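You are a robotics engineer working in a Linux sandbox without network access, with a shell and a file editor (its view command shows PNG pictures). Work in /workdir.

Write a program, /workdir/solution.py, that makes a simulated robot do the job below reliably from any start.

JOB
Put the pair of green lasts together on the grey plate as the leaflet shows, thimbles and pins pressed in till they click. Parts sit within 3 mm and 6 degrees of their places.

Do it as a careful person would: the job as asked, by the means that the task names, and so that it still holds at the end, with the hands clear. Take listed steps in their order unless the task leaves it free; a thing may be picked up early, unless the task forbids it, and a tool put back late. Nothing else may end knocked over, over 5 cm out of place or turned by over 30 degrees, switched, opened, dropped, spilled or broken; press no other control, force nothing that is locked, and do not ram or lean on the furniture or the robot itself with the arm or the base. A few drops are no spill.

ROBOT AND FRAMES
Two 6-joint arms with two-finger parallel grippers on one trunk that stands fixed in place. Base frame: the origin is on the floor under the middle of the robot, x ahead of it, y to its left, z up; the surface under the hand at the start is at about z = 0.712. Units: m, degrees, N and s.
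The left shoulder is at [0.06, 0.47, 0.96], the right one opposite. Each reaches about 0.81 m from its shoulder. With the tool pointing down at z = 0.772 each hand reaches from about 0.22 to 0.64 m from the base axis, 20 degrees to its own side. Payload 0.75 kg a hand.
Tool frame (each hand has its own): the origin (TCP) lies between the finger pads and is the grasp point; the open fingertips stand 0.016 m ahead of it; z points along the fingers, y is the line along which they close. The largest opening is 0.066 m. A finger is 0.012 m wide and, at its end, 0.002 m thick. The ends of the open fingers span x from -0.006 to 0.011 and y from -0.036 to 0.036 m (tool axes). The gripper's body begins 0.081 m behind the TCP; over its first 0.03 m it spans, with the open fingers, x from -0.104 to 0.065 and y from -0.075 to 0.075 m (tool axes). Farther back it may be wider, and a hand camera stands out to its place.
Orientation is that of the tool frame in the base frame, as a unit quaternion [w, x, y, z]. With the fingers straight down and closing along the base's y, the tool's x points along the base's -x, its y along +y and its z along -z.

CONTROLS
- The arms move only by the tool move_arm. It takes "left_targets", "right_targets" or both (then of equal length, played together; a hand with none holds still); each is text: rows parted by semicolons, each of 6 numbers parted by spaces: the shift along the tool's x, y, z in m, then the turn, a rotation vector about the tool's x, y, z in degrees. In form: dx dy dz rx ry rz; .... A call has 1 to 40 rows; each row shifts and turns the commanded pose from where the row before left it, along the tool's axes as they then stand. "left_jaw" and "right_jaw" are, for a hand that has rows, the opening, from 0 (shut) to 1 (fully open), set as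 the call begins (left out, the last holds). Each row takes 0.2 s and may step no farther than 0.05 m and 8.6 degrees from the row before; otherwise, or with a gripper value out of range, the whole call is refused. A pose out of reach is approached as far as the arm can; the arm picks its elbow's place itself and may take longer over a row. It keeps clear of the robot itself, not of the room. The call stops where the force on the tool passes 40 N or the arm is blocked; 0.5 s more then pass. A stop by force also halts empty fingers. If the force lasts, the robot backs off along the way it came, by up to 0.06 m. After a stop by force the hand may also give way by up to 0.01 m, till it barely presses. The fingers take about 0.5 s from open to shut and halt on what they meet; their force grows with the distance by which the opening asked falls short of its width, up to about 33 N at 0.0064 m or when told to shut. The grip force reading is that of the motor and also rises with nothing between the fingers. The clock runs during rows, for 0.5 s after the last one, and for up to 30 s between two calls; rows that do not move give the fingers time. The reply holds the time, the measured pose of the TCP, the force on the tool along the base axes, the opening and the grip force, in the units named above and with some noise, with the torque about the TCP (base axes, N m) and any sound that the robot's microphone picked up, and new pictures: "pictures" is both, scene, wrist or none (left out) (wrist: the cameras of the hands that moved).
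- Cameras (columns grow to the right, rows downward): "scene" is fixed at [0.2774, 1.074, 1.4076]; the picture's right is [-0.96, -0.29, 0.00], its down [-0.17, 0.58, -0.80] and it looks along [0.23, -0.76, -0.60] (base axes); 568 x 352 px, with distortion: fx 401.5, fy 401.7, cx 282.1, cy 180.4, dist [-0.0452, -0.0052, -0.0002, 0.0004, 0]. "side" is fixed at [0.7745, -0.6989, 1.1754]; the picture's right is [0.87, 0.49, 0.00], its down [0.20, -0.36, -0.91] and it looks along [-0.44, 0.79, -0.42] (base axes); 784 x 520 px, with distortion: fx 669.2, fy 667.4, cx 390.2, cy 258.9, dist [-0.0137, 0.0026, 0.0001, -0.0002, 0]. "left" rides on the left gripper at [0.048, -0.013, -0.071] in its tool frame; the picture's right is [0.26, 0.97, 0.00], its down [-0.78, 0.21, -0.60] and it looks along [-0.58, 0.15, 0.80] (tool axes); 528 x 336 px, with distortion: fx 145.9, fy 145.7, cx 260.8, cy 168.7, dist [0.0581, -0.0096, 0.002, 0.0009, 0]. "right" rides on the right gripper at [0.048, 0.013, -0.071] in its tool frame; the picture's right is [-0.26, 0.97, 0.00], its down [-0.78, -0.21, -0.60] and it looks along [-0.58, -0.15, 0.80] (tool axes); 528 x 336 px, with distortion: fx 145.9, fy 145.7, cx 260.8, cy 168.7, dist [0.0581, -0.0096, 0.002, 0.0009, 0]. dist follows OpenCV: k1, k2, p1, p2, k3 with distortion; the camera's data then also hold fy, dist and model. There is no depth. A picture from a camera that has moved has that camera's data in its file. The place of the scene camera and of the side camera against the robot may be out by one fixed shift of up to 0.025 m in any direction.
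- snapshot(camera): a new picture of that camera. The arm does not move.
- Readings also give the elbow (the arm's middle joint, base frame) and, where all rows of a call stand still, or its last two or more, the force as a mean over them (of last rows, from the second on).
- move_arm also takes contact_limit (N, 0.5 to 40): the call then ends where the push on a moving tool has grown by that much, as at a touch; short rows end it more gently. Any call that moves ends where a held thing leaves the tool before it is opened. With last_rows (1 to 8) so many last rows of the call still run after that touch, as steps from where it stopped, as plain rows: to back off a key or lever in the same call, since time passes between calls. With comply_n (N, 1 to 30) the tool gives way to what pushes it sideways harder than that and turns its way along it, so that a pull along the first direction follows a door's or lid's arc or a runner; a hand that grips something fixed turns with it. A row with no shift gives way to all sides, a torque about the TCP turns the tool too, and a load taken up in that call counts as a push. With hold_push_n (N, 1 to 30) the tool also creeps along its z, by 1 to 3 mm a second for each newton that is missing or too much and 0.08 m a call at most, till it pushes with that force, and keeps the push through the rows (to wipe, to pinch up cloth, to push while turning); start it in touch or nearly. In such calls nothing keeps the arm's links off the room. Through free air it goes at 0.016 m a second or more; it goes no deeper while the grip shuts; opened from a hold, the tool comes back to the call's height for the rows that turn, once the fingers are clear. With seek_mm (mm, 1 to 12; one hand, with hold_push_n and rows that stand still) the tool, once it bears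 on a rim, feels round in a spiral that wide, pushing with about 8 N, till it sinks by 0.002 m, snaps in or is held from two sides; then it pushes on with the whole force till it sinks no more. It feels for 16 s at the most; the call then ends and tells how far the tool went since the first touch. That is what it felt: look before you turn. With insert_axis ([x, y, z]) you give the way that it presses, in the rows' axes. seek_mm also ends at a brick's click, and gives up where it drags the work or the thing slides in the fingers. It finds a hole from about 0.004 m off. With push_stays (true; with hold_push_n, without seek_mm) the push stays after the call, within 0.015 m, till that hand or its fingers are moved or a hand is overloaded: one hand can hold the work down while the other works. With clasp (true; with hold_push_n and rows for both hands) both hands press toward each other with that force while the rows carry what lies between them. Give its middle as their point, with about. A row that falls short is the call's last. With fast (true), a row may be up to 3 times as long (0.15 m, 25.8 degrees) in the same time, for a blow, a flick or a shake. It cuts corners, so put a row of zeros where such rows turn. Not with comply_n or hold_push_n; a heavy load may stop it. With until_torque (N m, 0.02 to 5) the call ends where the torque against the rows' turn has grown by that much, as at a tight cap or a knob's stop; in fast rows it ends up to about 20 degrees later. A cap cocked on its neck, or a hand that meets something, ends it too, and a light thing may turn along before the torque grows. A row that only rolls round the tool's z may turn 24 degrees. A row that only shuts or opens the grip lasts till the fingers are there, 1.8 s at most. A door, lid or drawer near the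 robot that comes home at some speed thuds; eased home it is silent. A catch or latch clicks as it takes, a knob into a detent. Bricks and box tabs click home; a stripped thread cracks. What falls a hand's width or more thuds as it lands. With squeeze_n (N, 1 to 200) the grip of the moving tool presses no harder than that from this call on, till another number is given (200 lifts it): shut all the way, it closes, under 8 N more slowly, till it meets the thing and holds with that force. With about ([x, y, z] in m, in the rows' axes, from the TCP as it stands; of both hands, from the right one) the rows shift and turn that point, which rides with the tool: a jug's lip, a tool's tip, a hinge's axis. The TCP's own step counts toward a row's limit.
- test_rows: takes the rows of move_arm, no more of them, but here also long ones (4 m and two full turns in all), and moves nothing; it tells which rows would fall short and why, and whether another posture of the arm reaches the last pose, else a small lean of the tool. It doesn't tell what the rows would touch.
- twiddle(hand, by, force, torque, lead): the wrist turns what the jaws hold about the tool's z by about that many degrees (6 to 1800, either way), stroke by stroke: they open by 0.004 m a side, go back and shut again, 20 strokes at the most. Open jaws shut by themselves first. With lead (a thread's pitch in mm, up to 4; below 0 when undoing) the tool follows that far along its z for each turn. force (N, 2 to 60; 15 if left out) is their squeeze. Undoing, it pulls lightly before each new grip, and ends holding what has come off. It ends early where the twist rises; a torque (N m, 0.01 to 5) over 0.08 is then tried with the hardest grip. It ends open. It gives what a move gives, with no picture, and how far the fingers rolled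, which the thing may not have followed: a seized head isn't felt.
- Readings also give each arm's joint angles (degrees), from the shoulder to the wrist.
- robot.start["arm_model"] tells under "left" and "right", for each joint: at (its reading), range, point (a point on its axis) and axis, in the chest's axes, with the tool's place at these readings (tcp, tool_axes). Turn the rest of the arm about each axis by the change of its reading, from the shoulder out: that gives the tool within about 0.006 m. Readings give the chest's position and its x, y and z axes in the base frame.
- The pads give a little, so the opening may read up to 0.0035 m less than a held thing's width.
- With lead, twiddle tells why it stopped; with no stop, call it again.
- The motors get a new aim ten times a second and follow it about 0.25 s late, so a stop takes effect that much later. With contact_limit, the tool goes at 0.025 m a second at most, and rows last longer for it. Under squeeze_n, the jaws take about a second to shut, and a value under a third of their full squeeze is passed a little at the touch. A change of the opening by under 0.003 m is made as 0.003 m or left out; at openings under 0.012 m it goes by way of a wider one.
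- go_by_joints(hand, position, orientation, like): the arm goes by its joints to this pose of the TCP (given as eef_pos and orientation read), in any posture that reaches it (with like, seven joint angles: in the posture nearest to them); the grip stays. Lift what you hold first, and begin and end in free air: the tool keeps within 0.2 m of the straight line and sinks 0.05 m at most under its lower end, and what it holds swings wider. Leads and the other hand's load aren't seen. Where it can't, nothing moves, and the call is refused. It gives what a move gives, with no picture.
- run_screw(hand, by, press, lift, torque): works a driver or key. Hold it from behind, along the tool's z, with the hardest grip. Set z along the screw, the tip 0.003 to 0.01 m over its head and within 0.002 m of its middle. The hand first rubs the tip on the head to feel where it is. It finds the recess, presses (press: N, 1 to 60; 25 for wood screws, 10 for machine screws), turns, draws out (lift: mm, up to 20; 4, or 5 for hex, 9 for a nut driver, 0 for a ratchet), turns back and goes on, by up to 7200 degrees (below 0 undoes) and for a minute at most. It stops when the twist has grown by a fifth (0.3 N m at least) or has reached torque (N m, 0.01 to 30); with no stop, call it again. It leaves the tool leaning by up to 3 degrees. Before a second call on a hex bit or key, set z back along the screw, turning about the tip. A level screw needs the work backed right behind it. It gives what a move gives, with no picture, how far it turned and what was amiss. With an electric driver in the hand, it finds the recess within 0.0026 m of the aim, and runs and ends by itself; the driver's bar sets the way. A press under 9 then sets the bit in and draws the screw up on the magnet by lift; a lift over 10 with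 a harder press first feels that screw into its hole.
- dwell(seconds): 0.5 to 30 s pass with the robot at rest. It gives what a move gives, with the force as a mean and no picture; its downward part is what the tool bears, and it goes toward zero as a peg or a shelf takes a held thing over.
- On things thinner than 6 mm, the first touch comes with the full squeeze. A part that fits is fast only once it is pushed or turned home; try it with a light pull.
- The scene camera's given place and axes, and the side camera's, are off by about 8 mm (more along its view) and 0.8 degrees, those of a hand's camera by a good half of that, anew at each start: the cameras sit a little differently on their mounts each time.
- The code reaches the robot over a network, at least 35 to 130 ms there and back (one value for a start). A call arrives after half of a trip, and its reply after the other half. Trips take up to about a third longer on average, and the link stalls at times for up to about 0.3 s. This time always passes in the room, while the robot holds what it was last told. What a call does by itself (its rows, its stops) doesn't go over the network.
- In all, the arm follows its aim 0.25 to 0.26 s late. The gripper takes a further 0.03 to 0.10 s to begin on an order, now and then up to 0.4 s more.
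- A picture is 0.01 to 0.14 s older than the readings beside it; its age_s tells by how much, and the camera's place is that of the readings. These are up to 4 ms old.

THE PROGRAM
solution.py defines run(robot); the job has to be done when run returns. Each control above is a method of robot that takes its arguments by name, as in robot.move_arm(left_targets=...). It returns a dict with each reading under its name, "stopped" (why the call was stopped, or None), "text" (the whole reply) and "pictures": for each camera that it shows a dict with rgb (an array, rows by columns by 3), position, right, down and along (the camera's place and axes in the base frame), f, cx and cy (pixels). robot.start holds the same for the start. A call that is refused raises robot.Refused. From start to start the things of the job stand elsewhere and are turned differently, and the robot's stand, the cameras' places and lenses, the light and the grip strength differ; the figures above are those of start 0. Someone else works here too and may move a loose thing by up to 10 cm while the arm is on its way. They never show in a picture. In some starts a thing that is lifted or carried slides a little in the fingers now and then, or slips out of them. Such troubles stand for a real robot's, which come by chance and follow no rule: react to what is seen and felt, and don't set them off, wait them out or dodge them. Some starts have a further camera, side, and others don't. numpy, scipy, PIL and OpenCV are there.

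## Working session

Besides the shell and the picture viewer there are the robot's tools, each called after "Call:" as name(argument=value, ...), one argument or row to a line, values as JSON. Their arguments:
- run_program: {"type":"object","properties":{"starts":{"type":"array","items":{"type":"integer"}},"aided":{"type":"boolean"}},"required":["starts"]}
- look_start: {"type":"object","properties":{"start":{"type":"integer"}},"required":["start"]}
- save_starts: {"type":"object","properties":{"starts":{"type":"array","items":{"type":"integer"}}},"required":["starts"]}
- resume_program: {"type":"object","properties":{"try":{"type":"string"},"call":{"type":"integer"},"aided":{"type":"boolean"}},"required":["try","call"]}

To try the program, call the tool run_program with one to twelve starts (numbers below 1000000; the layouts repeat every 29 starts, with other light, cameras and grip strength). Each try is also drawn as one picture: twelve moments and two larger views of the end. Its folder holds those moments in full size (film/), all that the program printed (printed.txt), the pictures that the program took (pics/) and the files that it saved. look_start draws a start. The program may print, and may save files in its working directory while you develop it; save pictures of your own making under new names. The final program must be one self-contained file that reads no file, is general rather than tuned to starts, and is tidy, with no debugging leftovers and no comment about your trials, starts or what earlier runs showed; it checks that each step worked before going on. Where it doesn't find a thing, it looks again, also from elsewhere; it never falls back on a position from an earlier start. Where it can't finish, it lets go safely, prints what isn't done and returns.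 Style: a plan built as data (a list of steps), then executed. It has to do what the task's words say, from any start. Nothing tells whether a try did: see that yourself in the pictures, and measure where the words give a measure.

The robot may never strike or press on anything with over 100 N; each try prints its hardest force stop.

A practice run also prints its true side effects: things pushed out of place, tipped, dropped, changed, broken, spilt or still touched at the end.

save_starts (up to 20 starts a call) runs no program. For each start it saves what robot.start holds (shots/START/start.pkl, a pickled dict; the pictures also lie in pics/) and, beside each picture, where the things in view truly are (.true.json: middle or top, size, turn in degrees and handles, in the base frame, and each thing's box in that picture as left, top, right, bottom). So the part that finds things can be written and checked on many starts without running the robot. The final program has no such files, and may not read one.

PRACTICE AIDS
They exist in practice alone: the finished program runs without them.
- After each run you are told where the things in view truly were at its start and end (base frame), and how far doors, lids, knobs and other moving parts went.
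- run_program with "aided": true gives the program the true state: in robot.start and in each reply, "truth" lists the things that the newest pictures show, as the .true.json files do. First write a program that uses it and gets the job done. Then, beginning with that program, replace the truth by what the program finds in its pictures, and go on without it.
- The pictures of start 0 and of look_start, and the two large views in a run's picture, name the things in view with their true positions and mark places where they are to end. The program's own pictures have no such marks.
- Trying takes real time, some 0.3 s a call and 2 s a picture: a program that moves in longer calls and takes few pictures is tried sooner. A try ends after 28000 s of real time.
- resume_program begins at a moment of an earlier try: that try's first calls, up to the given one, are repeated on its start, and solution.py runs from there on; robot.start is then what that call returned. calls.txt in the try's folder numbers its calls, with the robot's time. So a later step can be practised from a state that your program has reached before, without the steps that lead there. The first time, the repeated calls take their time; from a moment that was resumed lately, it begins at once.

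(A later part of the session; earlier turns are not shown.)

Call:
run_program(
  starts=[117,118,120,121,122,123,124,125,126,128,130,132],
  aided=true,
)

```text
start 117: the program ran to its end; ended at 1670 s after 904 calls; force stops 0; side effects: none; picture: runs/034_start117/film.png
truly, at the start (base frame, m): heel plate middle [0.416, 0.197, 0.718], turned 13.0 degrees; left last body middle [0.306, 0.177, 0.744], turned 3.0 degrees; left instep block middle [0.304, 0.252, 0.727], turned 0.0 degrees; heel plate middle [0.242, -0.218, 0.718], turned -160.0 degrees; right last body middle [0.375, -0.129, 0.744], turned 6.0 degrees; right instep block middle [0.324, -0.213, 0.727], turned 1.0 degrees; pair tie middle [0.373, 0.32, 0.734], turned -7.0 degrees; steel thimble middle [0.267, -0.339, 0.719], turned 91.0 degrees; brass pin middle [0.332, -0.275, 0.745], turned -90.0 degrees; steel thimble middle [0.243, -0.124, 0.719], turned -148.0 degrees; brass pin middle [0.376, -0.275, 0.745], turned -90.0 degrees; pairing plate middle [0.354, 0.02, 0.727], turned -90.0 degrees; pin rack middle [0.354, -0.275, 0.723], turned -90.0 degrees; tie rest middle [0.373, 0.32, 0.723], turned -7.0 degrees; sandal upper middle [0.59, -0.07, 0.723], its own corners [[0.538, -0.156, 0.719], [0.665, -0.119, 0.719], [0.665, -0.021, 0.719], [0.523, 0.017, 0.719]], 100% lying open; heel strap middle [0.256, 0.404, 0.765], turned to 0.0 degrees (shut 0.0, open 150.0)
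truly, at the end (base frame, m): heel plate middle [0.303, 0.062, 0.728], turned 0.0 degrees; left last body middle [0.354, 0.061, 0.755], turned 0.0 degrees; left instep block middle [0.364, 0.063, 0.771], turned 0.0 degrees; heel plate middle [0.303, -0.023, 0.728], turned -1.0 degrees; right last body middle [0.353, -0.024, 0.755], turned -2.0 degrees; right instep block middle [0.362, -0.025, 0.771], turned -2.0 degrees; pair tie middle [0.313, 0.019, 0.788], turned -90.0 degrees; steel thimble middle [0.313, -0.023, 0.774], turned -20.0 degrees; brass pin middle [0.345, 0.062, 0.772], turned 49.0 degrees; steel thimble middle [0.314, 0.062, 0.774], turned -148.0 degrees; brass pin middle [0.344, -0.024, 0.772], turned 163.0 degrees; heel strap middle [0.256, 0.404, 0.765], turned to 0.0 degrees (shut 0.0, open 150.0); right shoe last middle [0.307, 0.403, 0.748], turned -2.0 degrees; heel strap middle [0.256, 0.485, 0.765], turned to 0.0 degrees (shut 0.0, open 150.0); right lasted sandal middle [0.307, 0.401, 0.747], turned -2.0 degrees; left shoe last middle [0.307, 0.484, 0.748], turned 0.0 degrees
truly, parts that move: heel strap turns from 0 (shut) to 150 (open) degrees: 0 at the start, 0 to 0 on the way, 0 at the end; heel strap turns from 0 (shut) to 150 (open) degrees: 0 at the start, 0 to 0 on the way, 0 at the end; heel strap turns from 0 (shut) to 150 (open) degrees: 0 at the start, 0 to 0 on the way, 0 at the end
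To fit the left heel plate: the left heel plate is not where it was

start 118: the program ran to its end; ended at 1861 s after 1057 calls; force stops 0; side effects: none; picture: runs/034_start118/film.png
truly, at the start (base frame, m): heel plate middle [0.432, 0.351, 0.718], turned -136.0 degrees; left last body middle [0.442, 0.272, 0.744], turned -6.0 degrees; left instep block middle [0.347, 0.371, 0.727], turned 10.0 degrees; heel plate middle [0.383, -0.284, 0.718], turned 112.0 degrees; right last body middle [0.486, -0.062, 0.743], turned 95.0 degrees; right instep block middle [0.395, -0.085, 0.727], turned 14.0 degrees; pair tie middle [0.466, 0.409, 0.734], turned 5.0 degrees; steel thimble middle [0.485, -0.239, 0.719], turned -80.0 degrees; brass pin middle [0.451, -0.18, 0.745], turned -85.0 degrees; steel thimble middle [0.373, -0.01, 0.719], turned 120.0 degrees; brass pin middle [0.494, -0.177, 0.745], turned -85.0 degrees; tie rest middle [0.466, 0.409, 0.723], turned 5.0 degrees; heel strap middle [0.356, 0.504, 0.765], turned to 0.0 degrees (shut 0.0, open 150.0); pairing plate middle [0.454, 0.12, 0.727], turned -90.0 degrees; pin rack middle [0.473, -0.178, 0.723], turned -85.0 degrees; right shoe last middle [0.407, 0.503, 0.748], turned -2.0 degrees
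truly, at the end (base frame, m): heel plate middle [0.403, 0.162, 0.728], turned 1.0 degrees; left last body middle [0.453, 0.16, 0.756], turned -1.0 degrees; left instep block middle [0.462, 0.162, 0.771], turned -2.0 degrees; heel plate middle [0.403, 0.077, 0.728], turned 0.0 degrees; right last body middle [0.453, 0.078, 0.756], turned 0.0 degrees; right instep block middle [0.462, 0.077, 0.771], turned 1.0 degrees; pair tie middle [0.413, 0.119, 0.788], turned -90.0 degrees; steel thimble middle [0.413, 0.077, 0.774], turned -162.0 degrees; brass pin middle [0.444, 0.077, 0.772], turned -144.0 degrees; steel thimble middle [0.413, 0.162, 0.774], turned -153.0 degrees; brass pin middle [0.444, 0.161, 0.772], turned -129.0 degrees; heel strap middle [0.356, 0.504, 0.765], turned to 0.0 degrees (shut 0.0, open 150.0); right shoe last middle [0.407, 0.503, 0.748], turned -2.0 degrees; heel strap middle [0.356, 0.585, 0.765], turned to 0.0 degrees (shut 0.0, open 150.0); tie rest middle [0.465, 0.409, 0.723], turned 5.0 degrees; right lasted sandal middle [0.407, 0.501, 0.747], turned -2.0 degrees
truly, parts that move: heel strap turns from 0 (shut) to 150 (open) degrees: 0 at the start, 0 to 0 on the way, 0 at the end; heel strap turns from 0 (shut) to 150 (open) degrees: 0 at the start, 0 to 0 on the way, 0 at the end; heel strap turns from 0 (shut) to 150 (open) degrees: 0 at the start, 0 to 0 on the way, 0 at the end
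To fit the left block: the left arm was stopped: stopped in row 27 (left hand): the held thing left the tool; the commanded pose is now the measured one

start 120: the program ran to its end; ended at 1630 s after 902 calls; force stops 0; side effects: none; picture: runs/034_start120/film.png
truly, at the start (base frame, m): heel plate middle [0.37, 0.257, 0.718], turned -9.0 degrees; left last body middle [0.301, 0.176, 0.744], turned 4.0 degrees; left instep block middle [0.295, 0.276, 0.727], turned 18.0 degrees; heel plate middle [0.265, -0.109, 0.718], turned 165.0 degrees; right last body middle [0.389, -0.143, 0.743], turned -1.0 degrees; right instep block middle [0.424, -0.38, 0.727], turned -14.0 degrees; pair tie middle [0.415, 0.331, 0.734], turned 0.0 degrees; steel thimble middle [0.251, -0.21, 0.719], turned 169.0 degrees; brass pin middle [0.332, -0.275, 0.745], turned -90.0 degrees; steel thimble middle [0.35, -0.219, 0.719], turned 159.0 degrees; brass pin middle [0.376, -0.275, 0.745], turned -90.0 degrees; pairing plate middle [0.354, 0.02, 0.727], turned -90.0 degrees; pin rack middle [0.354, -0.275, 0.723], turned -90.0 degrees; sandal upper middle [0.59, -0.07, 0.723], its own corners [[0.538, -0.157, 0.719], [0.665, -0.119, 0.719], [0.665, -0.021, 0.719], [0.523, 0.017, 0.719]], 100% lying open; right insole middle [0.58, -0.23, 0.72], turned 0.0 degrees; left shoe last middle [0.59, 0.089, 0.749], turned -3.0 degrees
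truly, at the end (base frame, m): heel plate middle [0.304, 0.063, 0.728], turned 0.0 degrees; left last body middle [0.355, 0.063, 0.756], turned 1.0 degrees; left instep block middle [0.363, 0.064, 0.771], turned 1.0 degrees; heel plate middle [0.303, -0.024, 0.728], turned 0.0 degrees; right last body middle [0.354, -0.024, 0.755], turned -1.0 degrees; right instep block middle [0.363, -0.025, 0.771], turned -1.0 degrees; pair tie middle [0.314, 0.019, 0.788], turned -90.0 degrees; steel thimble middle [0.314, 0.063, 0.774], turned -57.0 degrees; brass pin middle [0.344, -0.025, 0.772], turned 63.0 degrees; steel thimble middle [0.313, -0.024, 0.774], turned -68.0 degrees; brass pin middle [0.345, 0.064, 0.772], turned 168.0 degrees; heel strap middle [0.256, 0.405, 0.765], turned to 0.0 degrees (shut 0.0, open 150.0); right shoe last middle [0.307, 0.404, 0.748], turned -1.0 degrees; heel strap middle [0.256, 0.485, 0.765], turned to 0.0 degrees (shut 0.0, open 150.0); right lasted sandal middle [0.307, 0.402, 0.747], turned -1.0 degrees; left shoe last middle [0.307, 0.484, 0.748], turned 0.0 degrees
truly, parts that move: heel strap turns from 0 (shut) to 150 (open) degrees: 0 at the start, 0 to 0 on the way, 0 at the end; heel strap turns from 0 (shut) to 150 (open) degrees: 0 at the start, 0 to 0 on the way, 0 at the end; heel strap turns from 0 (shut) to 150 (open) degrees: 0 at the start, 0 to 0 on the way, 0 at the end; heel strap turns from 0 (shut) to 150 (open) degrees: 0 at the start, 0 to 0 on the way, 0 at the end

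start 121: the program ran to its end; ended at 2567 s after 1168 calls; force stops 0; side effects: none; picture: runs/034_start121/film.png
truly, at the start (base frame, m): heel plate middle [0.291, 0.067, 0.718], turned 39.0 degrees; left last body middle [0.421, 0.077, 0.744], turned 4.0 degrees; left instep block middle [0.443, 0.159, 0.727], turned 4.0 degrees; heel plate middle [0.461, -0.327, 0.718], turned -94.0 degrees; right last body middle [0.404, -0.231, 0.744], turned 0.0 degrees; right instep block middle [0.288, -0.303, 0.727], turned -91.0 degrees; pair tie middle [0.377, 0.226, 0.734], turned 6.0 degrees; steel thimble middle [0.395, -0.524, 0.719], turned -152.0 degrees; brass pin middle [0.389, -0.41, 0.745], turned -85.0 degrees; steel thimble middle [0.383, -0.313, 0.719], turned 172.0 degrees; brass pin middle [0.433, -0.406, 0.745], turned -85.0 degrees; pin rack middle [0.411, -0.408, 0.723], turned -85.0 degrees; pairing plate middle [0.404, -0.08, 0.727], turned -90.0 degrees; tie rest middle [0.377, 0.226, 0.723], turned 6.0 degrees; heel strap middle [0.306, 0.304, 0.765], turned to 0.0 degrees (shut 0.0, open 150.0); right shoe last middle [0.357, 0.303, 0.748], turned -2.0 degrees
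truly, at the end (base frame, m): heel plate middle [0.353, -0.038, 0.728], turned 0.0 degrees; left last body middle [0.403, -0.039, 0.756], turned -1.0 degrees; left instep block middle [0.412, -0.038, 0.771], turned -1.0 degrees; heel plate middle [0.353, -0.123, 0.728], turned 3.0 degrees; right last body middle [0.403, -0.12, 0.756], turned 4.0 degrees; right instep block middle [0.413, -0.12, 0.771], turned 2.0 degrees; pair tie middle [0.363, -0.08, 0.788], turned 90.0 degrees; steel thimble middle [0.363, -0.123, 0.774], turned -10.0 degrees; brass pin middle [0.394, -0.121, 0.772], turned 135.0 degrees; steel thimble middle [0.363, -0.037, 0.774], turned 10.0 degrees; brass pin middle [0.394, -0.038, 0.772], turned -179.0 degrees; heel strap middle [0.306, 0.385, 0.765], turned to 0.0 degrees (shut 0.0, open 150.0); heel strap middle [0.306, 0.304, 0.765], turned to 0.0 degrees (shut 0.0, open 150.0); heel strap middle [0.299, 0.491, 0.765], turned to 0.0 degrees (shut 0.0, open 150.0); left shoe last middle [0.357, 0.384, 0.748], turned 0.0 degrees; right shoe last middle [0.357, 0.303, 0.748], turned -2.0 degrees
truly, parts that move: heel strap turns from 0 (shut) to 150 (open) degrees: 0 at the start, 0 to 0 on the way, 0 at the end; heel strap turns from 0 (shut) to 150 (open) degrees: 0 at the start, 0 to 0 on the way, 0 at the end; heel strap turns from 0 (shut) to 150 (open) degrees: 0 at the start, 0 to 0 on the way, 0 at the end; heel strap turns from 0 (shut) to 150 (open) degrees: 0 at the start, 0 to 0 on the way, 0 at the end; heel strap turns from 0 (shut) to 150 (open) degrees: 0 at the start, 0 to 0 on the way, 0 at the end
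To fit the right heel plate: the right heel plate is not where it was
To fit the right thimble: there is no way to move the right thimble
To fit the right thimble: there is no way to move the right thimble
To fit the right block: the fingers have missed the right block

start 122: the program ran to its end; ended at 1700 s after 928 calls; force stops 0; side effects: none; picture: runs/034_start122/film.png
truly, at the start (base frame, m): heel plate middle [0.46, 0.195, 0.718], turned -2.0 degrees; left last body middle [0.431, 0.125, 0.744], turned -2.0 degrees; left instep block middle [0.31, 0.182, 0.727], turned -77.0 degrees; heel plate middle [0.439, -0.409, 0.718], turned 120.0 degrees; right last body middle [0.367, -0.178, 0.744], turned 6.0 degrees; right instep block middle [0.365, -0.256, 0.727], turned 2.0 degrees; pair tie middle [0.366, 0.262, 0.734], turned 11.0 degrees; steel thimble middle [0.287, -0.4, 0.719], turned -95.0 degrees; brass pin middle [0.379, -0.329, 0.745], turned -89.0 degrees; steel thimble middle [0.316, -0.436, 0.719], turned 98.0 degrees; brass pin middle [0.423, -0.328, 0.745], turned -89.0 degrees; pin rack middle [0.401, -0.329, 0.723], turned -89.0 degrees; pairing plate middle [0.404, -0.03, 0.727], turned -90.0 degrees; tie rest middle [0.366, 0.262, 0.723], turned 11.0 degrees; heel strap middle [0.306, 0.354, 0.765], turned to 0.0 degrees (shut 0.0, open 150.0); right shoe last middle [0.357, 0.353, 0.748], turned -2.0 degrees
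truly, at the end (base frame, m): heel plate middle [0.353, 0.012, 0.728], turned 0.0 degrees; left last body middle [0.403, 0.011, 0.755], turned -1.0 degrees; left instep block middle [0.412, 0.011, 0.771], turned -1.0 degrees; heel plate middle [0.353, -0.074, 0.728], turned 0.0 degrees; right last body middle [0.403, -0.074, 0.756], turned -1.0 degrees; right instep block middle [0.412, -0.074, 0.771], turned -2.0 degrees; pair tie middle [0.362, -0.031, 0.788], turned 90.0 degrees; steel thimble middle [0.363, 0.012, 0.774], turned -173.0 degrees; brass pin middle [0.394, -0.074, 0.772], turned 63.0 degrees; steel thimble middle [0.363, -0.074, 0.774], turned -83.0 degrees; brass pin middle [0.394, 0.012, 0.772], turned 76.0 degrees; heel strap middle [0.306, 0.354, 0.765], turned to 0.0 degrees (shut 0.0, open 150.0); heel strap middle [0.306, 0.435, 0.765], turned to 0.0 degrees (shut 0.0, open 150.0); right shoe last middle [0.357, 0.353, 0.748], turned -2.0 degrees; left shoe last middle [0.357, 0.434, 0.748], turned 0.0 degrees; right lasted sandal middle [0.357, 0.351, 0.747], turned -2.0 degrees
truly, parts that move: heel strap turns from 0 (shut) to 150 (open) degrees: 0 at the start, 0 to 0 on the way, 0 at the end; heel strap turns from 0 (shut) to 150 (open) degrees: 0 at the start, 0 to 0 on the way, 0 at the end; heel strap turns from 0 (shut) to 150 (open) degrees: 0 at the start, 0 to 0 on the way, 0 at the end
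To fit the left block: the left arm was stopped: stopped in row 2 (left hand): the held thing left the tool; the commanded pose is now the measured one

start 123: the program ran to its end; ended at 2201 s after 1020 calls; force stops 0; side effects: block rack tipped; picture: runs/034_start123/film.png
truly, at the start (base frame, m): heel plate middle [0.519, 0.287, 0.718], turned -144.0 degrees; left last body middle [0.444, 0.164, 0.744], turned -3.0 degrees; left instep block middle [0.419, 0.246, 0.727], turned 15.0 degrees; heel plate middle [0.54, -0.213, 0.718], turned -47.0 degrees; right last body middle [0.464, -0.124, 0.743], turned -174.0 degrees; right instep block middle [0.507, -0.316, 0.727], turned -80.0 degrees; pair tie middle [0.421, 0.312, 0.734], turned -6.0 degrees; steel thimble middle [0.343, -0.169, 0.719], turned 157.0 degrees; brass pin middle [0.389, -0.241, 0.745], turned -88.0 degrees; steel thimble middle [0.443, -0.337, 0.719], turned 127.0 degrees; brass pin middle [0.433, -0.24, 0.745], turned -88.0 degrees; pin rack middle [0.411, -0.24, 0.723], turned -88.0 degrees; pairing plate middle [0.454, 0.02, 0.727], turned -90.0 degrees; tie rest middle [0.421, 0.312, 0.723], turned -6.0 degrees; heel strap middle [0.356, 0.404, 0.765], turned to 0.0 degrees (shut 0.0, open 150.0); right shoe last middle [0.407, 0.403, 0.748], turned -2.0 degrees
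truly, at the end (base frame, m): heel plate middle [0.404, 0.062, 0.728], turned 0.0 degrees; left last body middle [0.454, 0.061, 0.756], turned 1.0 degrees; left instep block middle [0.463, 0.063, 0.771], turned 0.0 degrees; right last body middle [0.454, -0.023, 0.755], turned 0.0 degrees; right instep block middle [0.464, -0.024, 0.771], turned -1.0 degrees; pair tie middle [0.421, 0.312, 0.734], turned -6.0 degrees; steel thimble middle [0.414, 0.062, 0.774], turned -138.0 degrees; brass pin middle [0.385, -0.184, 0.723], turned 150.0 degrees; steel thimble middle [0.414, -0.024, 0.774], turned 166.0 degrees; brass pin middle [0.43, -0.183, 0.724], turned 172.0 degrees; heel strap middle [0.356, 0.404, 0.765], turned to 0.0 degrees (shut 0.0, open 150.0); heel strap middle [0.356, 0.485, 0.765], turned to 0.0 degrees (shut 0.0, open 150.0); right shoe last middle [0.407, 0.403, 0.748], turned -2.0 degrees; left shoe last middle [0.407, 0.484, 0.748], turned 0.0 degrees; right lasted sandal middle [0.407, 0.401, 0.747], turned -2.0 degrees; tie rest middle [0.421, 0.312, 0.723], turned -6.0 degrees
truly, parts that move: heel strap turns from 0 (shut) to 150 (open) degrees: 0 at the start, 0 to 0 on the way, 0 at the end; heel strap turns from 0 (shut) to 150 (open) degrees: 0 at the start, 0 to 0 on the way, 0 at the end; heel strap turns from 0 (shut) to 150 (open) degrees: 0 at the start, 0 to 0 on the way, 0 at the end
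To fit the left pin: the left pin is not in sight
To fit the left pin: the left pin is not in sight
To fit the left pin: the left pin is not in sight
To fit the left pin: the left pin is not in sight
To fit the left pin: the left pin is not in sight
To fit the left pin: the left pin is not in sight
To fit the left pin: the left pin is not in sight
To fit the left pin: the left pin is not in sight
To fit the left pin: the left pin is not in sight
To fit the left pin: the left pin is not in sight
To fit the left pin: the left pin is not in sight
To fit the left pin: the left pin is not in sight
Not done: fit the left pin
Not done: press the left pin
Not done: fit the right pin
Not done: press the right pin
Not done: fit the tie

start 124: the program ran to its end; ended at 1430 s after 598 calls; force stops 0; side effects: none; picture: runs/034_start124/film.png
truly, at the start (base frame, m): heel plate middle [0.388, 0.295, 0.718], turned 147.0 degrees; left last body middle [0.41, 0.216, 0.744], turned -2.0 degrees; left instep block middle [0.29, 0.231, 0.727], turned 99.0 degrees; heel plate middle [0.314, -0.336, 0.718], turned 55.0 degrees; right last body middle [0.38, -0.106, 0.743], turned 9.0 degrees; right instep block middle [0.453, -0.29, 0.727], turned -148.0 degrees; pair tie middle [0.403, 0.364, 0.734], turned 2.0 degrees; steel thimble middle [0.337, -0.268, 0.719], turned -113.0 degrees; brass pin middle [0.412, -0.212, 0.745], turned -88.0 degrees; steel thimble middle [0.27, -0.175, 0.719], turned 85.0 degrees; brass pin middle [0.456, -0.21, 0.745], turned -88.0 degrees; tie rest middle [0.403, 0.364, 0.723], turned 2.0 degrees; heel strap middle [0.306, 0.454, 0.765], turned to 0.0 degrees (shut 0.0, open 150.0); right shoe last middle [0.635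, 0.231, 0.749], turned 3.0 degrees; right shoe last middle [0.357, 0.453, 0.748], turned -2.0 degrees; pairing plate middle [0.404, 0.07, 0.727], turned -90.0 degrees
truly, at the end (base frame, m): heel plate middle [0.353, 0.112, 0.728], turned 0.0 degrees; left last body middle [0.405, 0.232, 0.736], turned -1.0 degrees; left instep block middle [0.29, 0.231, 0.727], turned 99.0 degrees; heel plate middle [0.353, 0.028, 0.728], turned -1.0 degrees; right last body middle [0.38, -0.106, 0.743], turned 9.0 degrees; right instep block middle [0.453, -0.29, 0.727], turned -148.0 degrees; pair tie middle [0.403, 0.364, 0.734], turned 2.0 degrees; steel thimble middle [0.337, -0.268, 0.719], turned -113.0 degrees; brass pin middle [0.412, -0.212, 0.745], turned -88.0 degrees; steel thimble middle [0.27, -0.175, 0.719], turned 85.0 degrees; brass pin middle [0.456, -0.21, 0.745], turned -88.0 degrees; heel strap middle [0.306, 0.454, 0.765], turned to 0.0 degrees (shut 0.0, open 150.0); right shoe last middle [0.357, 0.453, 0.748], turned -2.0 degrees; heel strap middle [0.306, 0.535, 0.765], turned to 0.0 degrees (shut 0.0, open 150.0); tie rest middle [0.403, 0.364, 0.723], turned 2.0 degrees; right lasted sandal middle [0.357, 0.451, 0.747], turned -2.0 degrees
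truly, parts that move: heel strap turns from 0 (shut) to 150 (open) degrees: 0 at the start, 0 to 0 on the way, 0 at the end; heel strap turns from 0 (shut) to 150 (open) degrees: 0 at the start, 0 to 0 on the way, 0 at the end; heel strap turns from 0 (shut) to 150 (open) degrees: 0 at the start, 0 to 0 on the way, 0 at the end
To fit the left heel plate: the left heel plate is not where it was
To fit the left body: the left arm was stopped: stopped in row 11 (left hand): the held thing left the tool; the commanded pose is now the measured one
To fit the left body: the left body is not in sight
To fit the left body: the left body is not in sight
To fit the left body: the left body is not in sight
To fit the left body: the left body is not in sight
To fit the left body: the left body is not in sight
To fit the left body: the left body is not in sight
To fit the left body: the left body is not in sight
To fit the left body: the left body is not in sight
To fit the left body: the left body is not in sight
To fit the left body: the left body is not in sight
To fit the left body: the left body is not in sight
Not done: fit the left body
Not done: fit the right body
Not done: fit the left thimble
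Not done: press the left thimble
Not done: fit the right thimble
Not done: press the right thimble
Not done: fit the left block
Not done: fit the right block
Not done: fit the left pin
Not done: press the left pin
Not done: fit the right pin
Not done: press the right pin
Not done: fit the tie

start 125: the program ran to its end; ended at 1405 s after 770 calls; force stops 0; side effects: none; picture: runs/034_start125/film.png
truly, at the start (base frame, m): heel plate middle [0.523, 0.237, 0.718], turned 35.0 degrees; left last body middle [0.438, 0.162, 0.744], turned 2.0 degrees; left instep block middle [0.378, 0.25, 0.727], turned 1.0 degrees; heel plate middle [0.54, -0.189, 0.718], turned -20.0 degrees; right last body middle [0.415, -0.127, 0.744], turned 0.0 degrees; right instep block middle [0.555, -0.376, 0.727], turned 97.0 degrees; pair tie middle [0.468, 0.314, 0.734], turned 5.0 degrees; steel thimble middle [0.39, -0.193, 0.719], turned 172.0 degrees; brass pin middle [0.411, -0.29, 0.745], turned -88.0 degrees; steel thimble middle [0.455, -0.412, 0.719], turned -173.0 degrees; brass pin middle [0.455, -0.289, 0.745], turned -88.0 degrees; pairing plate middle [0.454, 0.02, 0.727], turned -90.0 degrees; tie rest middle [0.468, 0.314, 0.723], turned 5.0 degrees; heel strap middle [0.356, 0.404, 0.765], turned to 0.0 degrees (shut 0.0, open 150.0); right shoe last middle [0.407, 0.403, 0.748], turned -2.0 degrees; pin rack middle [0.433, -0.289, 0.723], turned -88.0 degrees
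truly, at the end (base frame, m): heel plate middle [0.404, 0.062, 0.728], turned 0.0 degrees; left last body middle [0.454, 0.061, 0.755], turned -1.0 degrees; left instep block middle [0.463, 0.062, 0.771], turned -1.0 degrees; heel plate middle [0.403, -0.024, 0.728], turned -1.0 degrees; right last body middle [0.453, -0.024, 0.756], turned -1.0 degrees; right instep block middle [0.463, -0.024, 0.771], turned -2.0 degrees; pair tie middle [0.413, 0.02, 0.788], turned 90.0 degrees; brass pin middle [0.444, -0.024, 0.772], turned 151.0 degrees; steel thimble middle [0.413, -0.023, 0.774], turned 157.0 degrees; brass pin middle [0.444, 0.062, 0.772], turned 31.0 degrees; heel strap middle [0.356, 0.404, 0.765], turned to 0.0 degrees (shut 0.0, open 150.0); heel strap middle [0.356, 0.485, 0.765], turned to 0.0 degrees (shut 0.0, open 150.0); right shoe last middle [0.407, 0.403, 0.748], turned -2.0 degrees; right lasted sandal middle [0.407, 0.401, 0.747], turned -2.0 degrees; left shoe last middle [0.407, 0.484, 0.748], turned 0.0 degrees; pin rack middle [0.432, -0.29, 0.723], turned -89.0 degrees
truly, parts that move: heel strap turns from 0 (shut) to 150 (open) degrees: 0 at the start, 0 to 0 on the way, 0 at the end; heel strap turns from 0 (shut) to 150 (open) degrees: 0 at the start, 0 to 0 on the way, 0 at the end; heel strap turns from 0 (shut) to 150 (open) degrees: 0 at the start, 0 to 0 on the way, 0 at the end

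start 126: the program ran to its end; ended at 1894 s after 898 calls; force stops 0; side effects: none; picture: runs/034_start126/film.png
truly, at the start (base frame, m): heel plate middle [0.446, 0.211, 0.718], turned -65.0 degrees; left last body middle [0.436, 0.125, 0.744], turned 11.0 degrees; left instep block middle [0.345, 0.233, 0.727], turned 11.0 degrees; heel plate middle [0.311, -0.164, 0.718], turned -70.0 degrees; right last body middle [0.433, -0.226, 0.744], turned 19.0 degrees; right instep block middle [0.337, -0.402, 0.727], turned 48.0 degrees; pair tie middle [0.47, 0.269, 0.734], turned 0.0 degrees; steel thimble middle [0.307, -0.25, 0.719], turned 118.0 degrees; brass pin middle [0.382, -0.325, 0.745], turned -90.0 degrees; steel thimble middle [0.408, -0.405, 0.719], turned -141.0 degrees; brass pin middle [0.426, -0.325, 0.745], turned -90.0 degrees; tie rest middle [0.47, 0.269, 0.723], turned 0.0 degrees; heel strap middle [0.306, 0.354, 0.765], turned to 0.0 degrees (shut 0.0, open 150.0); pin rack middle [0.404, -0.325, 0.723], turned -90.0 degrees; right shoe last middle [0.357, 0.353, 0.748], turned -2.0 degrees; pairing plate middle [0.404, -0.03, 0.727], turned -90.0 degrees
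truly, at the end (base frame, m): heel plate middle [0.353, 0.012, 0.728], turned 0.0 degrees; left last body middle [0.404, 0.011, 0.755], turned 0.0 degrees; left instep block middle [0.413, 0.012, 0.771], turned 0.0 degrees; heel plate middle [0.353, -0.073, 0.728], turned 1.0 degrees; right last body middle [0.403, -0.072, 0.756], turned 1.0 degrees; right instep block middle [0.413, -0.073, 0.771], turned -1.0 degrees; pair tie middle [0.364, -0.031, 0.788], turned -91.0 degrees; steel thimble middle [0.364, 0.012, 0.774], turned -101.0 degrees; brass pin middle [0.394, -0.073, 0.772], turned 161.0 degrees; steel thimble middle [0.363, -0.074, 0.774], turned -39.0 degrees; brass pin middle [0.395, 0.012, 0.772], turned 80.0 degrees; heel strap middle [0.306, 0.354, 0.765], turned to 0.0 degrees (shut 0.0, open 150.0); heel strap middle [0.306, 0.435, 0.765], turned to 0.0 degrees (shut 0.0, open 150.0); right shoe last middle [0.357, 0.353, 0.748], turned -2.0 degrees; left shoe last middle [0.357, 0.434, 0.748], turned 0.0 degrees; right lasted sandal middle [0.357, 0.351, 0.747], turned -2.0 degrees
truly, parts that move: heel strap turns from 0 (shut) to 150 (open) degrees: 0 at the start, 0 to 0 on the way, 0 at the end; heel strap turns from 0 (shut) to 150 (open) degrees: 0 at the start, 0 to 0 on the way, 0 at the end; heel strap turns from 0 (shut) to 150 (open) degrees: 0 at the start, 0 to 0 on the way, 0 at the end
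To fit the right block: the fingers have missed the right block

start 128: the program ran to its end; ended at 1656 s after 930 calls; force stops 0; side effects: none; picture: runs/034_start128/film.png
truly, at the start (base frame, m): heel plate middle [0.451, 0.31, 0.718], turned 93.0 degrees; left last body middle [0.414, 0.221, 0.744], turned -12.0 degrees; left instep block middle [0.287, 0.326, 0.727], turned -108.0 degrees; heel plate middle [0.504, -0.193, 0.718], turned 10.0 degrees; right last body middle [0.402, -0.074, 0.744], turned -3.0 degrees; right instep block middle [0.421, -0.174, 0.727], turned 14.0 degrees; pair tie middle [0.448, 0.369, 0.734], turned 4.0 degrees; steel thimble middle [0.39, -0.334, 0.719], turned -92.0 degrees; brass pin middle [0.347, -0.242, 0.745], turned -89.0 degrees; steel thimble middle [0.319, -0.332, 0.719], turned 119.0 degrees; brass pin middle [0.391, -0.241, 0.745], turned -89.0 degrees; tie rest middle [0.448, 0.369, 0.723], turned 4.0 degrees; pin rack middle [0.369, -0.241, 0.723], turned -89.0 degrees; right shoe last middle [0.635, 0.231, 0.749], turned 3.0 degrees; heel strap middle [0.306, 0.454, 0.765], turned to 0.0 degrees (shut 0.0, open 150.0); pairing plate middle [0.404, 0.07, 0.727], turned -90.0 degrees
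truly, at the end (base frame, m): heel plate middle [0.353, 0.113, 0.728], turned 0.0 degrees; left last body middle [0.404, 0.113, 0.756], turned 2.0 degrees; left instep block middle [0.412, 0.114, 0.771], turned 2.0 degrees; heel plate middle [0.353, 0.026, 0.728], turned 0.0 degrees; right last body middle [0.403, 0.027, 0.756], turned 0.0 degrees; right instep block middle [0.412, 0.026, 0.771], turned 0.0 degrees; pair tie middle [0.364, 0.069, 0.788], turned -90.0 degrees; steel thimble middle [0.363, 0.112, 0.774], turned -102.0 degrees; brass pin middle [0.394, 0.026, 0.772], turned 161.0 degrees; steel thimble middle [0.363, 0.026, 0.774], turned -44.0 degrees; brass pin middle [0.394, 0.113, 0.772], turned 176.0 degrees; heel strap middle [0.306, 0.454, 0.765], turned to 0.0 degrees (shut 0.0, open 150.0); right shoe last middle [0.357, 0.453, 0.748], turned -2.0 degrees; heel strap middle [0.306, 0.535, 0.765], turned to 0.0 degrees (shut 0.0, open 150.0); right lasted sandal middle [0.357, 0.451, 0.747], turned -2.0 degrees; pin rack middle [0.368, -0.242, 0.723], turned -90.0 degrees
truly, parts that move: heel strap turns from 0 (shut) to 150 (open) degrees: 0 at the start, 0 to 0 on the way, 0 at the end; heel strap turns from 0 (shut) to 150 (open) degrees: 0 at the start, 0 to 0 on the way, 0 at the end; heel strap turns from 0 (shut) to 150 (open) degrees: 0 at the start, 0 to 0 on the way, 0 at the end

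start 130: the program ran to its end; ended at 1475 s after 833 calls; force stops 0; side effects: none; picture: runs/034_start130/film.png
truly, at the start (base frame, m): heel plate middle [0.289, 0.282, 0.718], turned -31.0 degrees; left last body middle [0.413, 0.198, 0.744], turned -8.0 degrees; left instep block middle [0.281, 0.182, 0.727], turned 94.0 degrees; heel plate middle [0.438, -0.411, 0.718], turned 153.0 degrees; right last body middle [0.405, -0.137, 0.744], turned 5.0 degrees; right instep block middle [0.354, -0.212, 0.727], turned 0.0 degrees; pair tie middle [0.388, 0.315, 0.734], turned 11.0 degrees; steel thimble middle [0.419, -0.242, 0.719], turned -120.0 degrees; brass pin middle [0.382, -0.275, 0.745], turned -90.0 degrees; steel thimble middle [0.511, -0.222, 0.719], turned 138.0 degrees; brass pin middle [0.426, -0.275, 0.745], turned -90.0 degrees; pairing plate middle [0.404, 0.02, 0.727], turned -90.0 degrees; pin rack middle [0.404, -0.275, 0.723], turned -90.0 degrees; tie rest middle [0.388, 0.315, 0.723], turned 11.0 degrees; heel strap middle [0.306, 0.404, 0.765], turned to 0.0 degrees (shut 0.0, open 150.0); right shoe last middle [0.357, 0.403, 0.748], turned -2.0 degrees
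truly, at the end (base frame, m): heel plate middle [0.354, 0.062, 0.728], turned 0.0 degrees; left last body middle [0.404, 0.061, 0.755], turned 0.0 degrees; left instep block middle [0.413, 0.062, 0.771], turned 1.0 degrees; heel plate middle [0.353, -0.024, 0.728], turned 0.0 degrees; right last body middle [0.403, -0.024, 0.755], turned -1.0 degrees; right instep block middle [0.412, -0.025, 0.771], turned -1.0 degrees; pair tie middle [0.363, 0.018, 0.788], turned -90.0 degrees; steel thimble middle [0.363, -0.024, 0.774], turned -51.0 degrees; brass pin middle [0.394, 0.062, 0.772], turned 166.0 degrees; steel thimble middle [0.363, 0.062, 0.774], turned -67.0 degrees; brass pin middle [0.394, -0.025, 0.772], turned 71.0 degrees; heel strap middle [0.306, 0.404, 0.765], turned to 0.0 degrees (shut 0.0, open 150.0); heel strap middle [0.306, 0.485, 0.765], turned to 0.0 degrees (shut 0.0, open 150.0); right shoe last middle [0.357, 0.403, 0.748], turned -2.0 degrees; right lasted sandal middle [0.357, 0.401, 0.747], turned -2.0 degrees; left shoe last middle [0.357, 0.484, 0.748], turned 0.0 degrees
truly, parts that move: heel strap turns from 0 (shut) to 150 (open) degrees: 0 at the start, 0 to 0 on the way, 0 at the end; heel strap turns from 0 (shut) to 150 (open) degrees: 0 at the start, 0 to 0 on the way, 0 at the end; heel strap turns from 0 (shut) to 150 (open) degrees: 0 at the start, 0 to 0 on the way, 0 at the end

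start 132: the program ran to its end; ended at 1498 s after 807 calls; force stops 0; side effects: none; picture: runs/034_start132/film.png
truly, at the start (base frame, m): heel plate middle [0.5, 0.238, 0.718], turned -6.0 degrees; left last body middle [0.366, 0.111, 0.744], turned -2.0 degrees; left instep block middle [0.311, 0.196, 0.727], turned 77.0 degrees; heel plate middle [0.298, -0.184, 0.718], turned -63.0 degrees; right last body middle [0.417, -0.183, 0.744], turned -4.0 degrees; right instep block middle [0.354, -0.262, 0.727], turned 0.0 degrees; pair tie middle [0.348, 0.27, 0.734], turned 2.0 degrees; steel thimble middle [0.486, -0.42, 0.719], turned -103.0 degrees; brass pin middle [0.387, -0.326, 0.745], turned -88.0 degrees; steel thimble middle [0.466, -0.378, 0.719], turned -122.0 degrees; brass pin middle [0.431, -0.325, 0.745], turned -88.0 degrees; tie rest middle [0.348, 0.27, 0.723], turned 2.0 degrees; heel strap middle [0.306, 0.354, 0.765], turned to 0.0 degrees (shut 0.0, open 150.0); pin rack middle [0.409, -0.325, 0.723], turned -88.0 degrees; right shoe last middle [0.357, 0.353, 0.748], turned -2.0 degrees; pairing plate middle [0.404, -0.03, 0.727], turned -90.0 degrees
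truly, at the end (base frame, m): heel plate middle [0.354, 0.011, 0.729], turned 1.0 degrees; left last body middle [0.406, 0.011, 0.757], turned 1.0 degrees; left instep block middle [0.416, 0.013, 0.772], turned 1.0 degrees; heel plate middle [0.353, -0.073, 0.728], turned -1.0 degrees; right last body middle [0.403, -0.074, 0.755], turned -1.0 degrees; right instep block middle [0.412, -0.075, 0.771], turned -2.0 degrees; pair tie middle [0.364, -0.031, 0.789], turned 88.0 degrees; steel thimble middle [0.362, -0.074, 0.774], turned -22.0 degrees; brass pin middle [0.393, -0.074, 0.772], turned 64.0 degrees; steel thimble middle [0.365, 0.012, 0.775], turned -76.0 degrees; brass pin middle [0.396, 0.012, 0.773], turned 88.0 degrees; heel strap middle [0.306, 0.354, 0.765], turned to 0.0 degrees (shut 0.0, open 150.0); heel strap middle [0.306, 0.435, 0.765], turned to 0.0 degrees (shut 0.0, open 150.0); right shoe last middle [0.357, 0.353, 0.748], turned -2.0 degrees; left shoe last middle [0.357, 0.434, 0.748], turned 0.0 degrees; right lasted sandal middle [0.357, 0.351, 0.747], turned -2.0 degrees
truly, parts that move: heel strap turns from 0 (shut) to 150 (open) degrees: 0 at the start, 0 to 0 on the way, 0 at the end; heel strap turns from 0 (shut) to 150 (open) degrees: 0 at the start, 0 to 0 on the way, 0 at the end; heel strap turns from 0 (shut) to 150 (open) degrees: 0 at the start, 0 to 0 on the way, 0 at the end
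To fit the right block: the fingers have missed the right block
```

```bash
cd /workdir; cat tmp/tr.py; grep -v inspect runs/034_start123/notes.txt | tail -42 | cut -c1-200 | head -32; echo; grep -v inspect runs/034_start124/notes.txt | tail -24 | cut -c1-200 | head -14; echo; grep -v inspect runs/034_start132/notes.txt | head -34 | cut -c1-200
```

```text
exec(open('/workdir/dev/lib.py').read())
run,name,a,b=sys.argv[1:5]
for nm,kw,r in load(run)[1:]:
    if int(a)<=r['n']<=int(b):
        s='left' if 'left_targets' in kw or kw.get('hand')=='left' else 'right'
        T=[t for t in (r.get('truth') or []) if name in t['name'] and 'centre' in t]
        print(r['n'],s[0],f"t {r['time']:.1f} op {r[s+'_opening']*1e3:.1f}",np.round(np.array(r[s+'_eef_pos'])*1e3),r.get('heard') or '',(r.get('stopped') or '')[:20],[(np.round(np.array(t['centre'])*1e3).astype(int).tolist(),t['yaw'],t['tilt']) for t in T])
 465 lifted         r op 31.3 F [ 4  4 -5] d -0.5 -0.1 1.4 | 0.3 -0.1 -0.8  T [ 443 -336  741] y129 t87 est [ 443.9 -333.8  740.5] y-137 t85
 472 hover [1]      r op 31.3 F [-5 -4  2] d -0.1 1.9 -0.7 | 0.0 -0.2 -0.5  T [ 383 -136  723] y-111 t87 est [ 380.5 -134.6  723.4] y66 t85
 484 down           r op 31.3 F [-3 -2  4] d -1.2 -1.2 -0.4 | -0.1 0.1 -0.1  T [ 384 -133  719] y-112 t87 est [ 381.5 -131.5  719.1] y66 t85
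 492 == right thimble cost 0.4 seat r op 65.9 F [3 0 2]  T [ 382 -132  719] y-111 t86 est [ 381.4 -131.1  718.8] y152 t85
 501 at grasp       r op 21.8 F [-4 -5  3] d -0.1 -0.5 0.0 | -0.4 -0.1 0.1  T [ 382 -132  719] y-111 t86 est [ 379.5 -129.3  718.7] y151 t85
 506 lifted         r op 9.7 F [ 3  5 -4] d -0.1 0.1 -0.8 | 0.0 -0.3 0.0  T [ 382 -130  740] y-111 t86 est [ 378.8 -127.2  740.4] y150 t85
 515 hover [1]      r op 9.7 F [-3 -6  3] d 0.6 0.7 -0.6 | 0.0 -0.3 -0.3  T [413 -23 807] y167 t1 est [410.3 -20.8 808. ] y11 t1
 523 down           r op 9.7 F [-3 -6  3] d 0.4 -0.0 0.6 | 0.1 -0.3 -0.3  T [414 -22 793] y167 t1 est [410.5 -20.1 794.3] y11 t1
 526 measured [1]   r op 19.7 F [ 3  7 -4] d 0.1 -0.0 -1.0 | -1.0 -1.0 0.0  T [413 -23 775] y165 t0 est [411.  -20.6 775.5] y11 t2
saved 10 526
 534 press          r op 7.3 F [ -7 -10  -1] d -0.1 -0.2 -5.3 | 0.2 -0.1 -0.0  T [413 -23 775] y165 t0 est [410.3 -20.8 776.3] y10 t1
 537 ** heard snap stopped None
 538 pressed 1      r op 6.9 F [-10  -9   7] d 1.7 -0.9 -0.8 | -0.0 -0.2 -0.5  T [413 -23 774] y166 t0 est [410.3 -20.8 776.3] y10 t1
saved 11 539
 545 == left block cost 0.6 seat l op 65.9 F [-6  3  0]  T [419 246 727] y15 t0 est [412.7 250.  727.2] y16 t0
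 562 at grasp       l op 56.7 F [ 3 -1 12] d -0.9 0.7 0.2 | 0.1 0.3 0.2  T [419 246 727] y15 t0 est [412.4 250.  727.2] y15 t0
 567 lifted         l op 44.9 F [ 5 -2 -5] d 0.5 0.1 -0.1 | -0.0 0.2 0.0  T [419 246 748] y15 t0 est [412.4 249.3 748.1] y15 t0
 574 hover [1]      l op 44.7 F [ 10 -10  -2] d -5.5 -0.8 -3.0 | -0.1 0.2 -0.3  T [469  62 788] y1 t0 est [463.7  66.6 788.1] y1 t0
 577 hover [1]      l op 44.7 F [ 9 -9 -2] d 0.2 -0.1 0.3 | -0.2 -0.1 0.1  T [464  61 785] y0 t1 est [458.4  65.7 784.9] y1 t0
 580 down           l op 44.7 F [-2  2  1] d 0.7 -1.5 0.4 | -0.4 -0.5 0.0  T [463  63 773] y1 t1 est [457.9  67.1 772.3] y1 t1
 587 measured [1 1 1] l op 65.7 F [-11  11  -1] d 0.4 -0.3 0.7 | 0.3 -0.3 -0.5  T [463  63 771] y0 t0 est [457.8  66.8 771.8] y1 t1
saved 12 587
 593 == right block cost 1.1 seat r op 65.5 F [2 1 2]  T [ 507 -316  727] y-80 t0 est [ 505.4 -311.   727.3] y-80 t0
 610 at grasp       r op 57.3 F [-13  -6  13] d 0.2 -0.2 0.7 | -0.0 -0.1 -0.0  T [ 507 -316  727] y-80 t0 est [ 506.6 -312.   727.3] y-80 t0
 615 lifted         r op 44.5 F [ 7  3 -4] d 0.5 -0.3 -0.7 | -0.1 0.1 -0.2  T [ 508 -316  748] y-80 t1 est [ 507.8 -312.2  747.4] y-80 t0
 625 hover [1]      r op 44.5 F [10 11 -2] d -3.4 0.4 -2.5 | -0.1 -0.3 0.3  T [466 -23 786] y0 t0 est [462.2 -20.4 786.9] y0 t1
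 627 hover [1]      r op 44.5 F [ 8 10 -4] d -0.5 0.0 -0.5 | 0.1 -0.1 0.4  T [463 -23 784] y0 t1 est [459.3 -20.  784.8] y1 t1
 638 down           r op 44.3 F [-1  0 10] d -0.4 -1.4 -1.1 | -0.4 0.3 -0.2  T [463 -21 771] y1 t0 est [459.1 -18.7 772.9] y1 t1
 646 measured [1 1 1] r op 65.9 F [-11 -10   0] d -1.2 -0.4 -0.8 | -0.2 -1.0 -0.3  T [464 -24 771] y-1 t0 est [460.1 -20.3 772.3] y1 t0
saved 13 646
!!!! the left pin is not in sight
!!!! the left pin is not in sight

 203 measured [1]   r op 33.3 F [ 2  4 -2] d -0.3 -1.4 0.5 | -0.8 0.2 1.0  T [353  28 729] y-1 t3 est [356.9  23.  727.6] y-2 t1
saved 4 203
 215 tuck           l op 45.5 F [ 1 -2  5] d 0.0 0.4 -0.8 | 0.1 0.0 -0.1  T [353  28 729] y-1 t3 est [356.5  22.8 728.1] y-2 t4
 216 tucked         l op 36.3 F [-1  0  9] d 3.0 0.6 -0.7 | -0.1 -0.2 0.3  T [353  28 729] y-1 t3 est [356.5  22.8 728.1] y-2 t4
 231 tuck           l op 52.1 F [-4  5 10] d -0.5 1.2 0.0 | 0.2 0.2 0.2  T [353  28 729] y-1 t3 est [356.6  23.2 728.2] y-1 t2
 232 tucked         l op 34.7 F [ 2 -2 14] d -1.3 -0.6 0.1 | 0.2 0.2 -0.3  T [353  28 728] y-1 t0 est [356.6  23.2 728.2] y-1 t2
 240 measured [1 1 1] l op 66.0 F [ 1 -2  2] d -0.2 -1.3 0.4 | 0.0 -1.1 1.1  T [353  28 728] y-1 t0 est [356.9  22.9 727.7] y-2 t1
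saved 5 240
 245 == left body cost 0.3 seat l op 66.0 F [-6  5  1]  T [410 216 744] y-2 t0 est [415.2 211.5 743.6] y-2 t0
 256 at grasp       l op 66.0 F [-4  2  2] d -0.2 0.1 -0.0 | 0.3 0.3 -0.2  T [410 216 744] y-2 t0 est [415.4 211.5 743.5] y-3 t0
 261 lifted         l op 51.8 F [ 4 -3 -7] d -0.2 0.6 -0.6 | -0.1 0.1 -0.0  T [408 219 762] y-2 t0 est [413.7 215.4 761.7] y-3 t1
 262 ** heard None stopped stopped in row 11 (left hand): the held thing left the tool; the commanded pose is now the measured one
!!!! the left arm was stopped: stopped in row 11 (left hand): the held thing left the tool; the commanded pose is now the measured one
!!!! the left body is not in sight

saved 1 55
  67 == left heel plate cost 0.5 seat l op 65.9 F [2 0 2]  T [500 238 718] y-6 t0 est [495.6 239.4 718.5] y-5 t0
  77 at grasp       l op 38.9 F [-3  1  3] d -0.5 -0.0 0.0 | -0.2 -0.1 -0.2  T [500 238 718] y-6 t0 est [496.7 239.5 718.5] y-6 t0
  82 lifted         l op 23.7 F [ 6 -4 -5] d -0.3 0.6 -0.2 | 0.4 -0.4 -0.3  T [499 239 737] y-5 t0 est [496.1 240.6 737.5] y-5 t0
  88 hover [1]      l op 23.7 F [ 2 -2  1] d -0.0 0.6 -0.9 | 0.1 -0.0 0.2  T [353  11 738] y0 t1 est [350.5  12.6 735.7] y-0 t0
  97 down           l op 23.7 F [-6  7  6] d -0.7 1.4 -0.3 | 0.2 0.2 -0.0  T [353  10 730] y1 t1 est [351.2  11.7 728.5] y0 t0
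 100 measured [1]   l op 33.7 F [ 0  0 -3] d 0.1 2.4 0.8 | -0.2 1.1 -0.9  T [353  10 729] y0 t3 est [350.3  10.7 727.3] y1 t1
saved 2 100
 111 tuck           l op 44.4 F [-4  8 10] d -1.2 0.8 0.8 | 0.1 0.2 0.2  T [353  10 729] y0 t3 est [349.8  10.4 727.9] y0 t2
 112 tucked         l op 33.7 F [-1  2 14] d 1.5 1.8 0.9 | 0.1 0.1 0.4  T [353  10 730] y-1 t3 est [349.8  10.4 727.9] y0 t2
 124 tuck           l op 51.4 F [-4  7  5] d -0.8 0.6 0.2 | 0.2 0.2 0.3  T [353  10 730] y-1 t3 est [350.3  10.5 727.5] y0 t3
 125 tucked         l op 38.1 F [-2  2  8] d -0.5 1.6 0.1 | 0.4 0.1 0.2  T [353  12 729] y1 t3 est [350.3  10.5 727.5] y0 t3
 134 measured [1 1 1] l op 65.9 F [ 2 -3  2] d -0.0 1.2 0.1 | 2.9 0.7 -1.0  T [353  12 729] y1 t3 est [350.4  12.3 728.1] y1 t3
saved 3 134
 142 == right heel plate cost 1.0 seat r op 65.9 F [1 2 3]  T [ 298 -184  718] y-63 t0 est [ 294.5 -184.9  718.5] y-62 t0
 152 at grasp       r op 38.9 F [-3 -4  3] d 0.1 0.8 -0.1 | 0.2 -0.1 -0.2  T [ 298 -184  718] y-63 t0 est [ 294.  -185.8  718.5] y-62 t0
 157 lifted         r op 23.7 F [ 4  4 -5] d 1.2 -0.1 0.4 | -0.1 0.6 0.8  T [ 297 -185  739] y-63 t1 est [ 293.8 -186.4  738.7] y-63 t1
 163 hover [1]      r op 23.7 F [-4 -6  2] d -0.4 -0.3 -2.0 | -0.1 0.0 0.0  T [354 -72 737] y0 t0 est [351.  -73.2 736.8] y0 t0
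 168 down           r op 23.7 F [-5 -8  5] d -0.4 -0.3 -0.0 | 0.1 0.1 -0.0  T [354 -72 728] y0 t0 est [351.  -73.2 728. ] y0 t0
 171 measured [1]   r op 33.7 F [ 6  5 -4] d -0.3 -0.5 0.2 | -0.4 -0.1 0.3  T [354 -72 728] y0 t0 est [350.9 -73.  727.8] y-0 t0
saved 4 171
 180 tuck           r op 44.8 F [-3 -7 19] d -0.9 0.5 -1.1 | -0.0 0.2 0.0  T [354 -72 728] y0 t0 est [351.2 -71.8 728. ] y1 t2
 181 tucked         r op 36.6 F [-3 -4 18] d 1.6 -0.3 -0.9 | 0.1 -0.1 -0.3  T [354 -72 728] y0 t0 est [351.2 -71.8 728. ] y1 t2
 192 tuck           r op 51.8 F [-1 -2 12] d -0.9 -1.4 -0.6 | -0.1 0.2 -0.0  T [354 -72 728] y0 t0 est [351.3 -72.  727.3] y-1 t4
 193 tucked         r op 32.9 F [ 2  2 11] d -0.8 -2.2 -0.4 | -0.2 0.3 0.1  T [354 -72 728] y0 t0 est [351.3 -72.  727.3] y-1 t4
 201 measured [1 1 1] r op 65.5 F [2 2 3] d -0.3 -1.2 0.3 | 2.3 -1.7 -0.1  T [354 -73 728] y0 t0 est [351.1 -71.9 727.7] y0 t3
saved 5 201
 207 == left body cost 0.5 seat l op 65.9 F [-4  6  0]  T [366 111 744] y-2 t0 est [362.3 113.2 743.6] y-1 t0
 220 at grasp       l op 65.9 F [-2  2  2] d -0.3 0.3 0.3 | 0.2 -0.1 0.2  T [366 111 744] y-2 t0 est [362.5 112.8 743.7] y-2 t0
 225 lifted         l op 52.2 F [ 5 -5 -6] d 1.0 0.7 -0.5 | -0.9 0.4 0.4  T [366 112 760] y-2 t0 est [361.8 112.8 760.2] y-2 t1
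 232 hover [1]      l op 52.2 F [-3  5  1] d 0.9 -0.2 0.9 | -0.1 -0.2 -0.0  T [403  12 769] y1 t1 est [399.7  12.9 769.9] y0 t0
 253 down           l op 52.2 F [-2  4 10] d -0.5 0.6 -0.9 | 0.0 0.1 -0.0  T [405  11 757] y1 t1 est [401.1  12.2 756.9] y0 t0
 261 measured [1 1 1] l op 65.9 F [-9 12 -1] d -0.8 0.2 -1.1 | 1.4 -0.8 -0.7  T [405  12 757] y1 t2 est [401.8  13.2 757. ] y1 t1
saved 6 261
```

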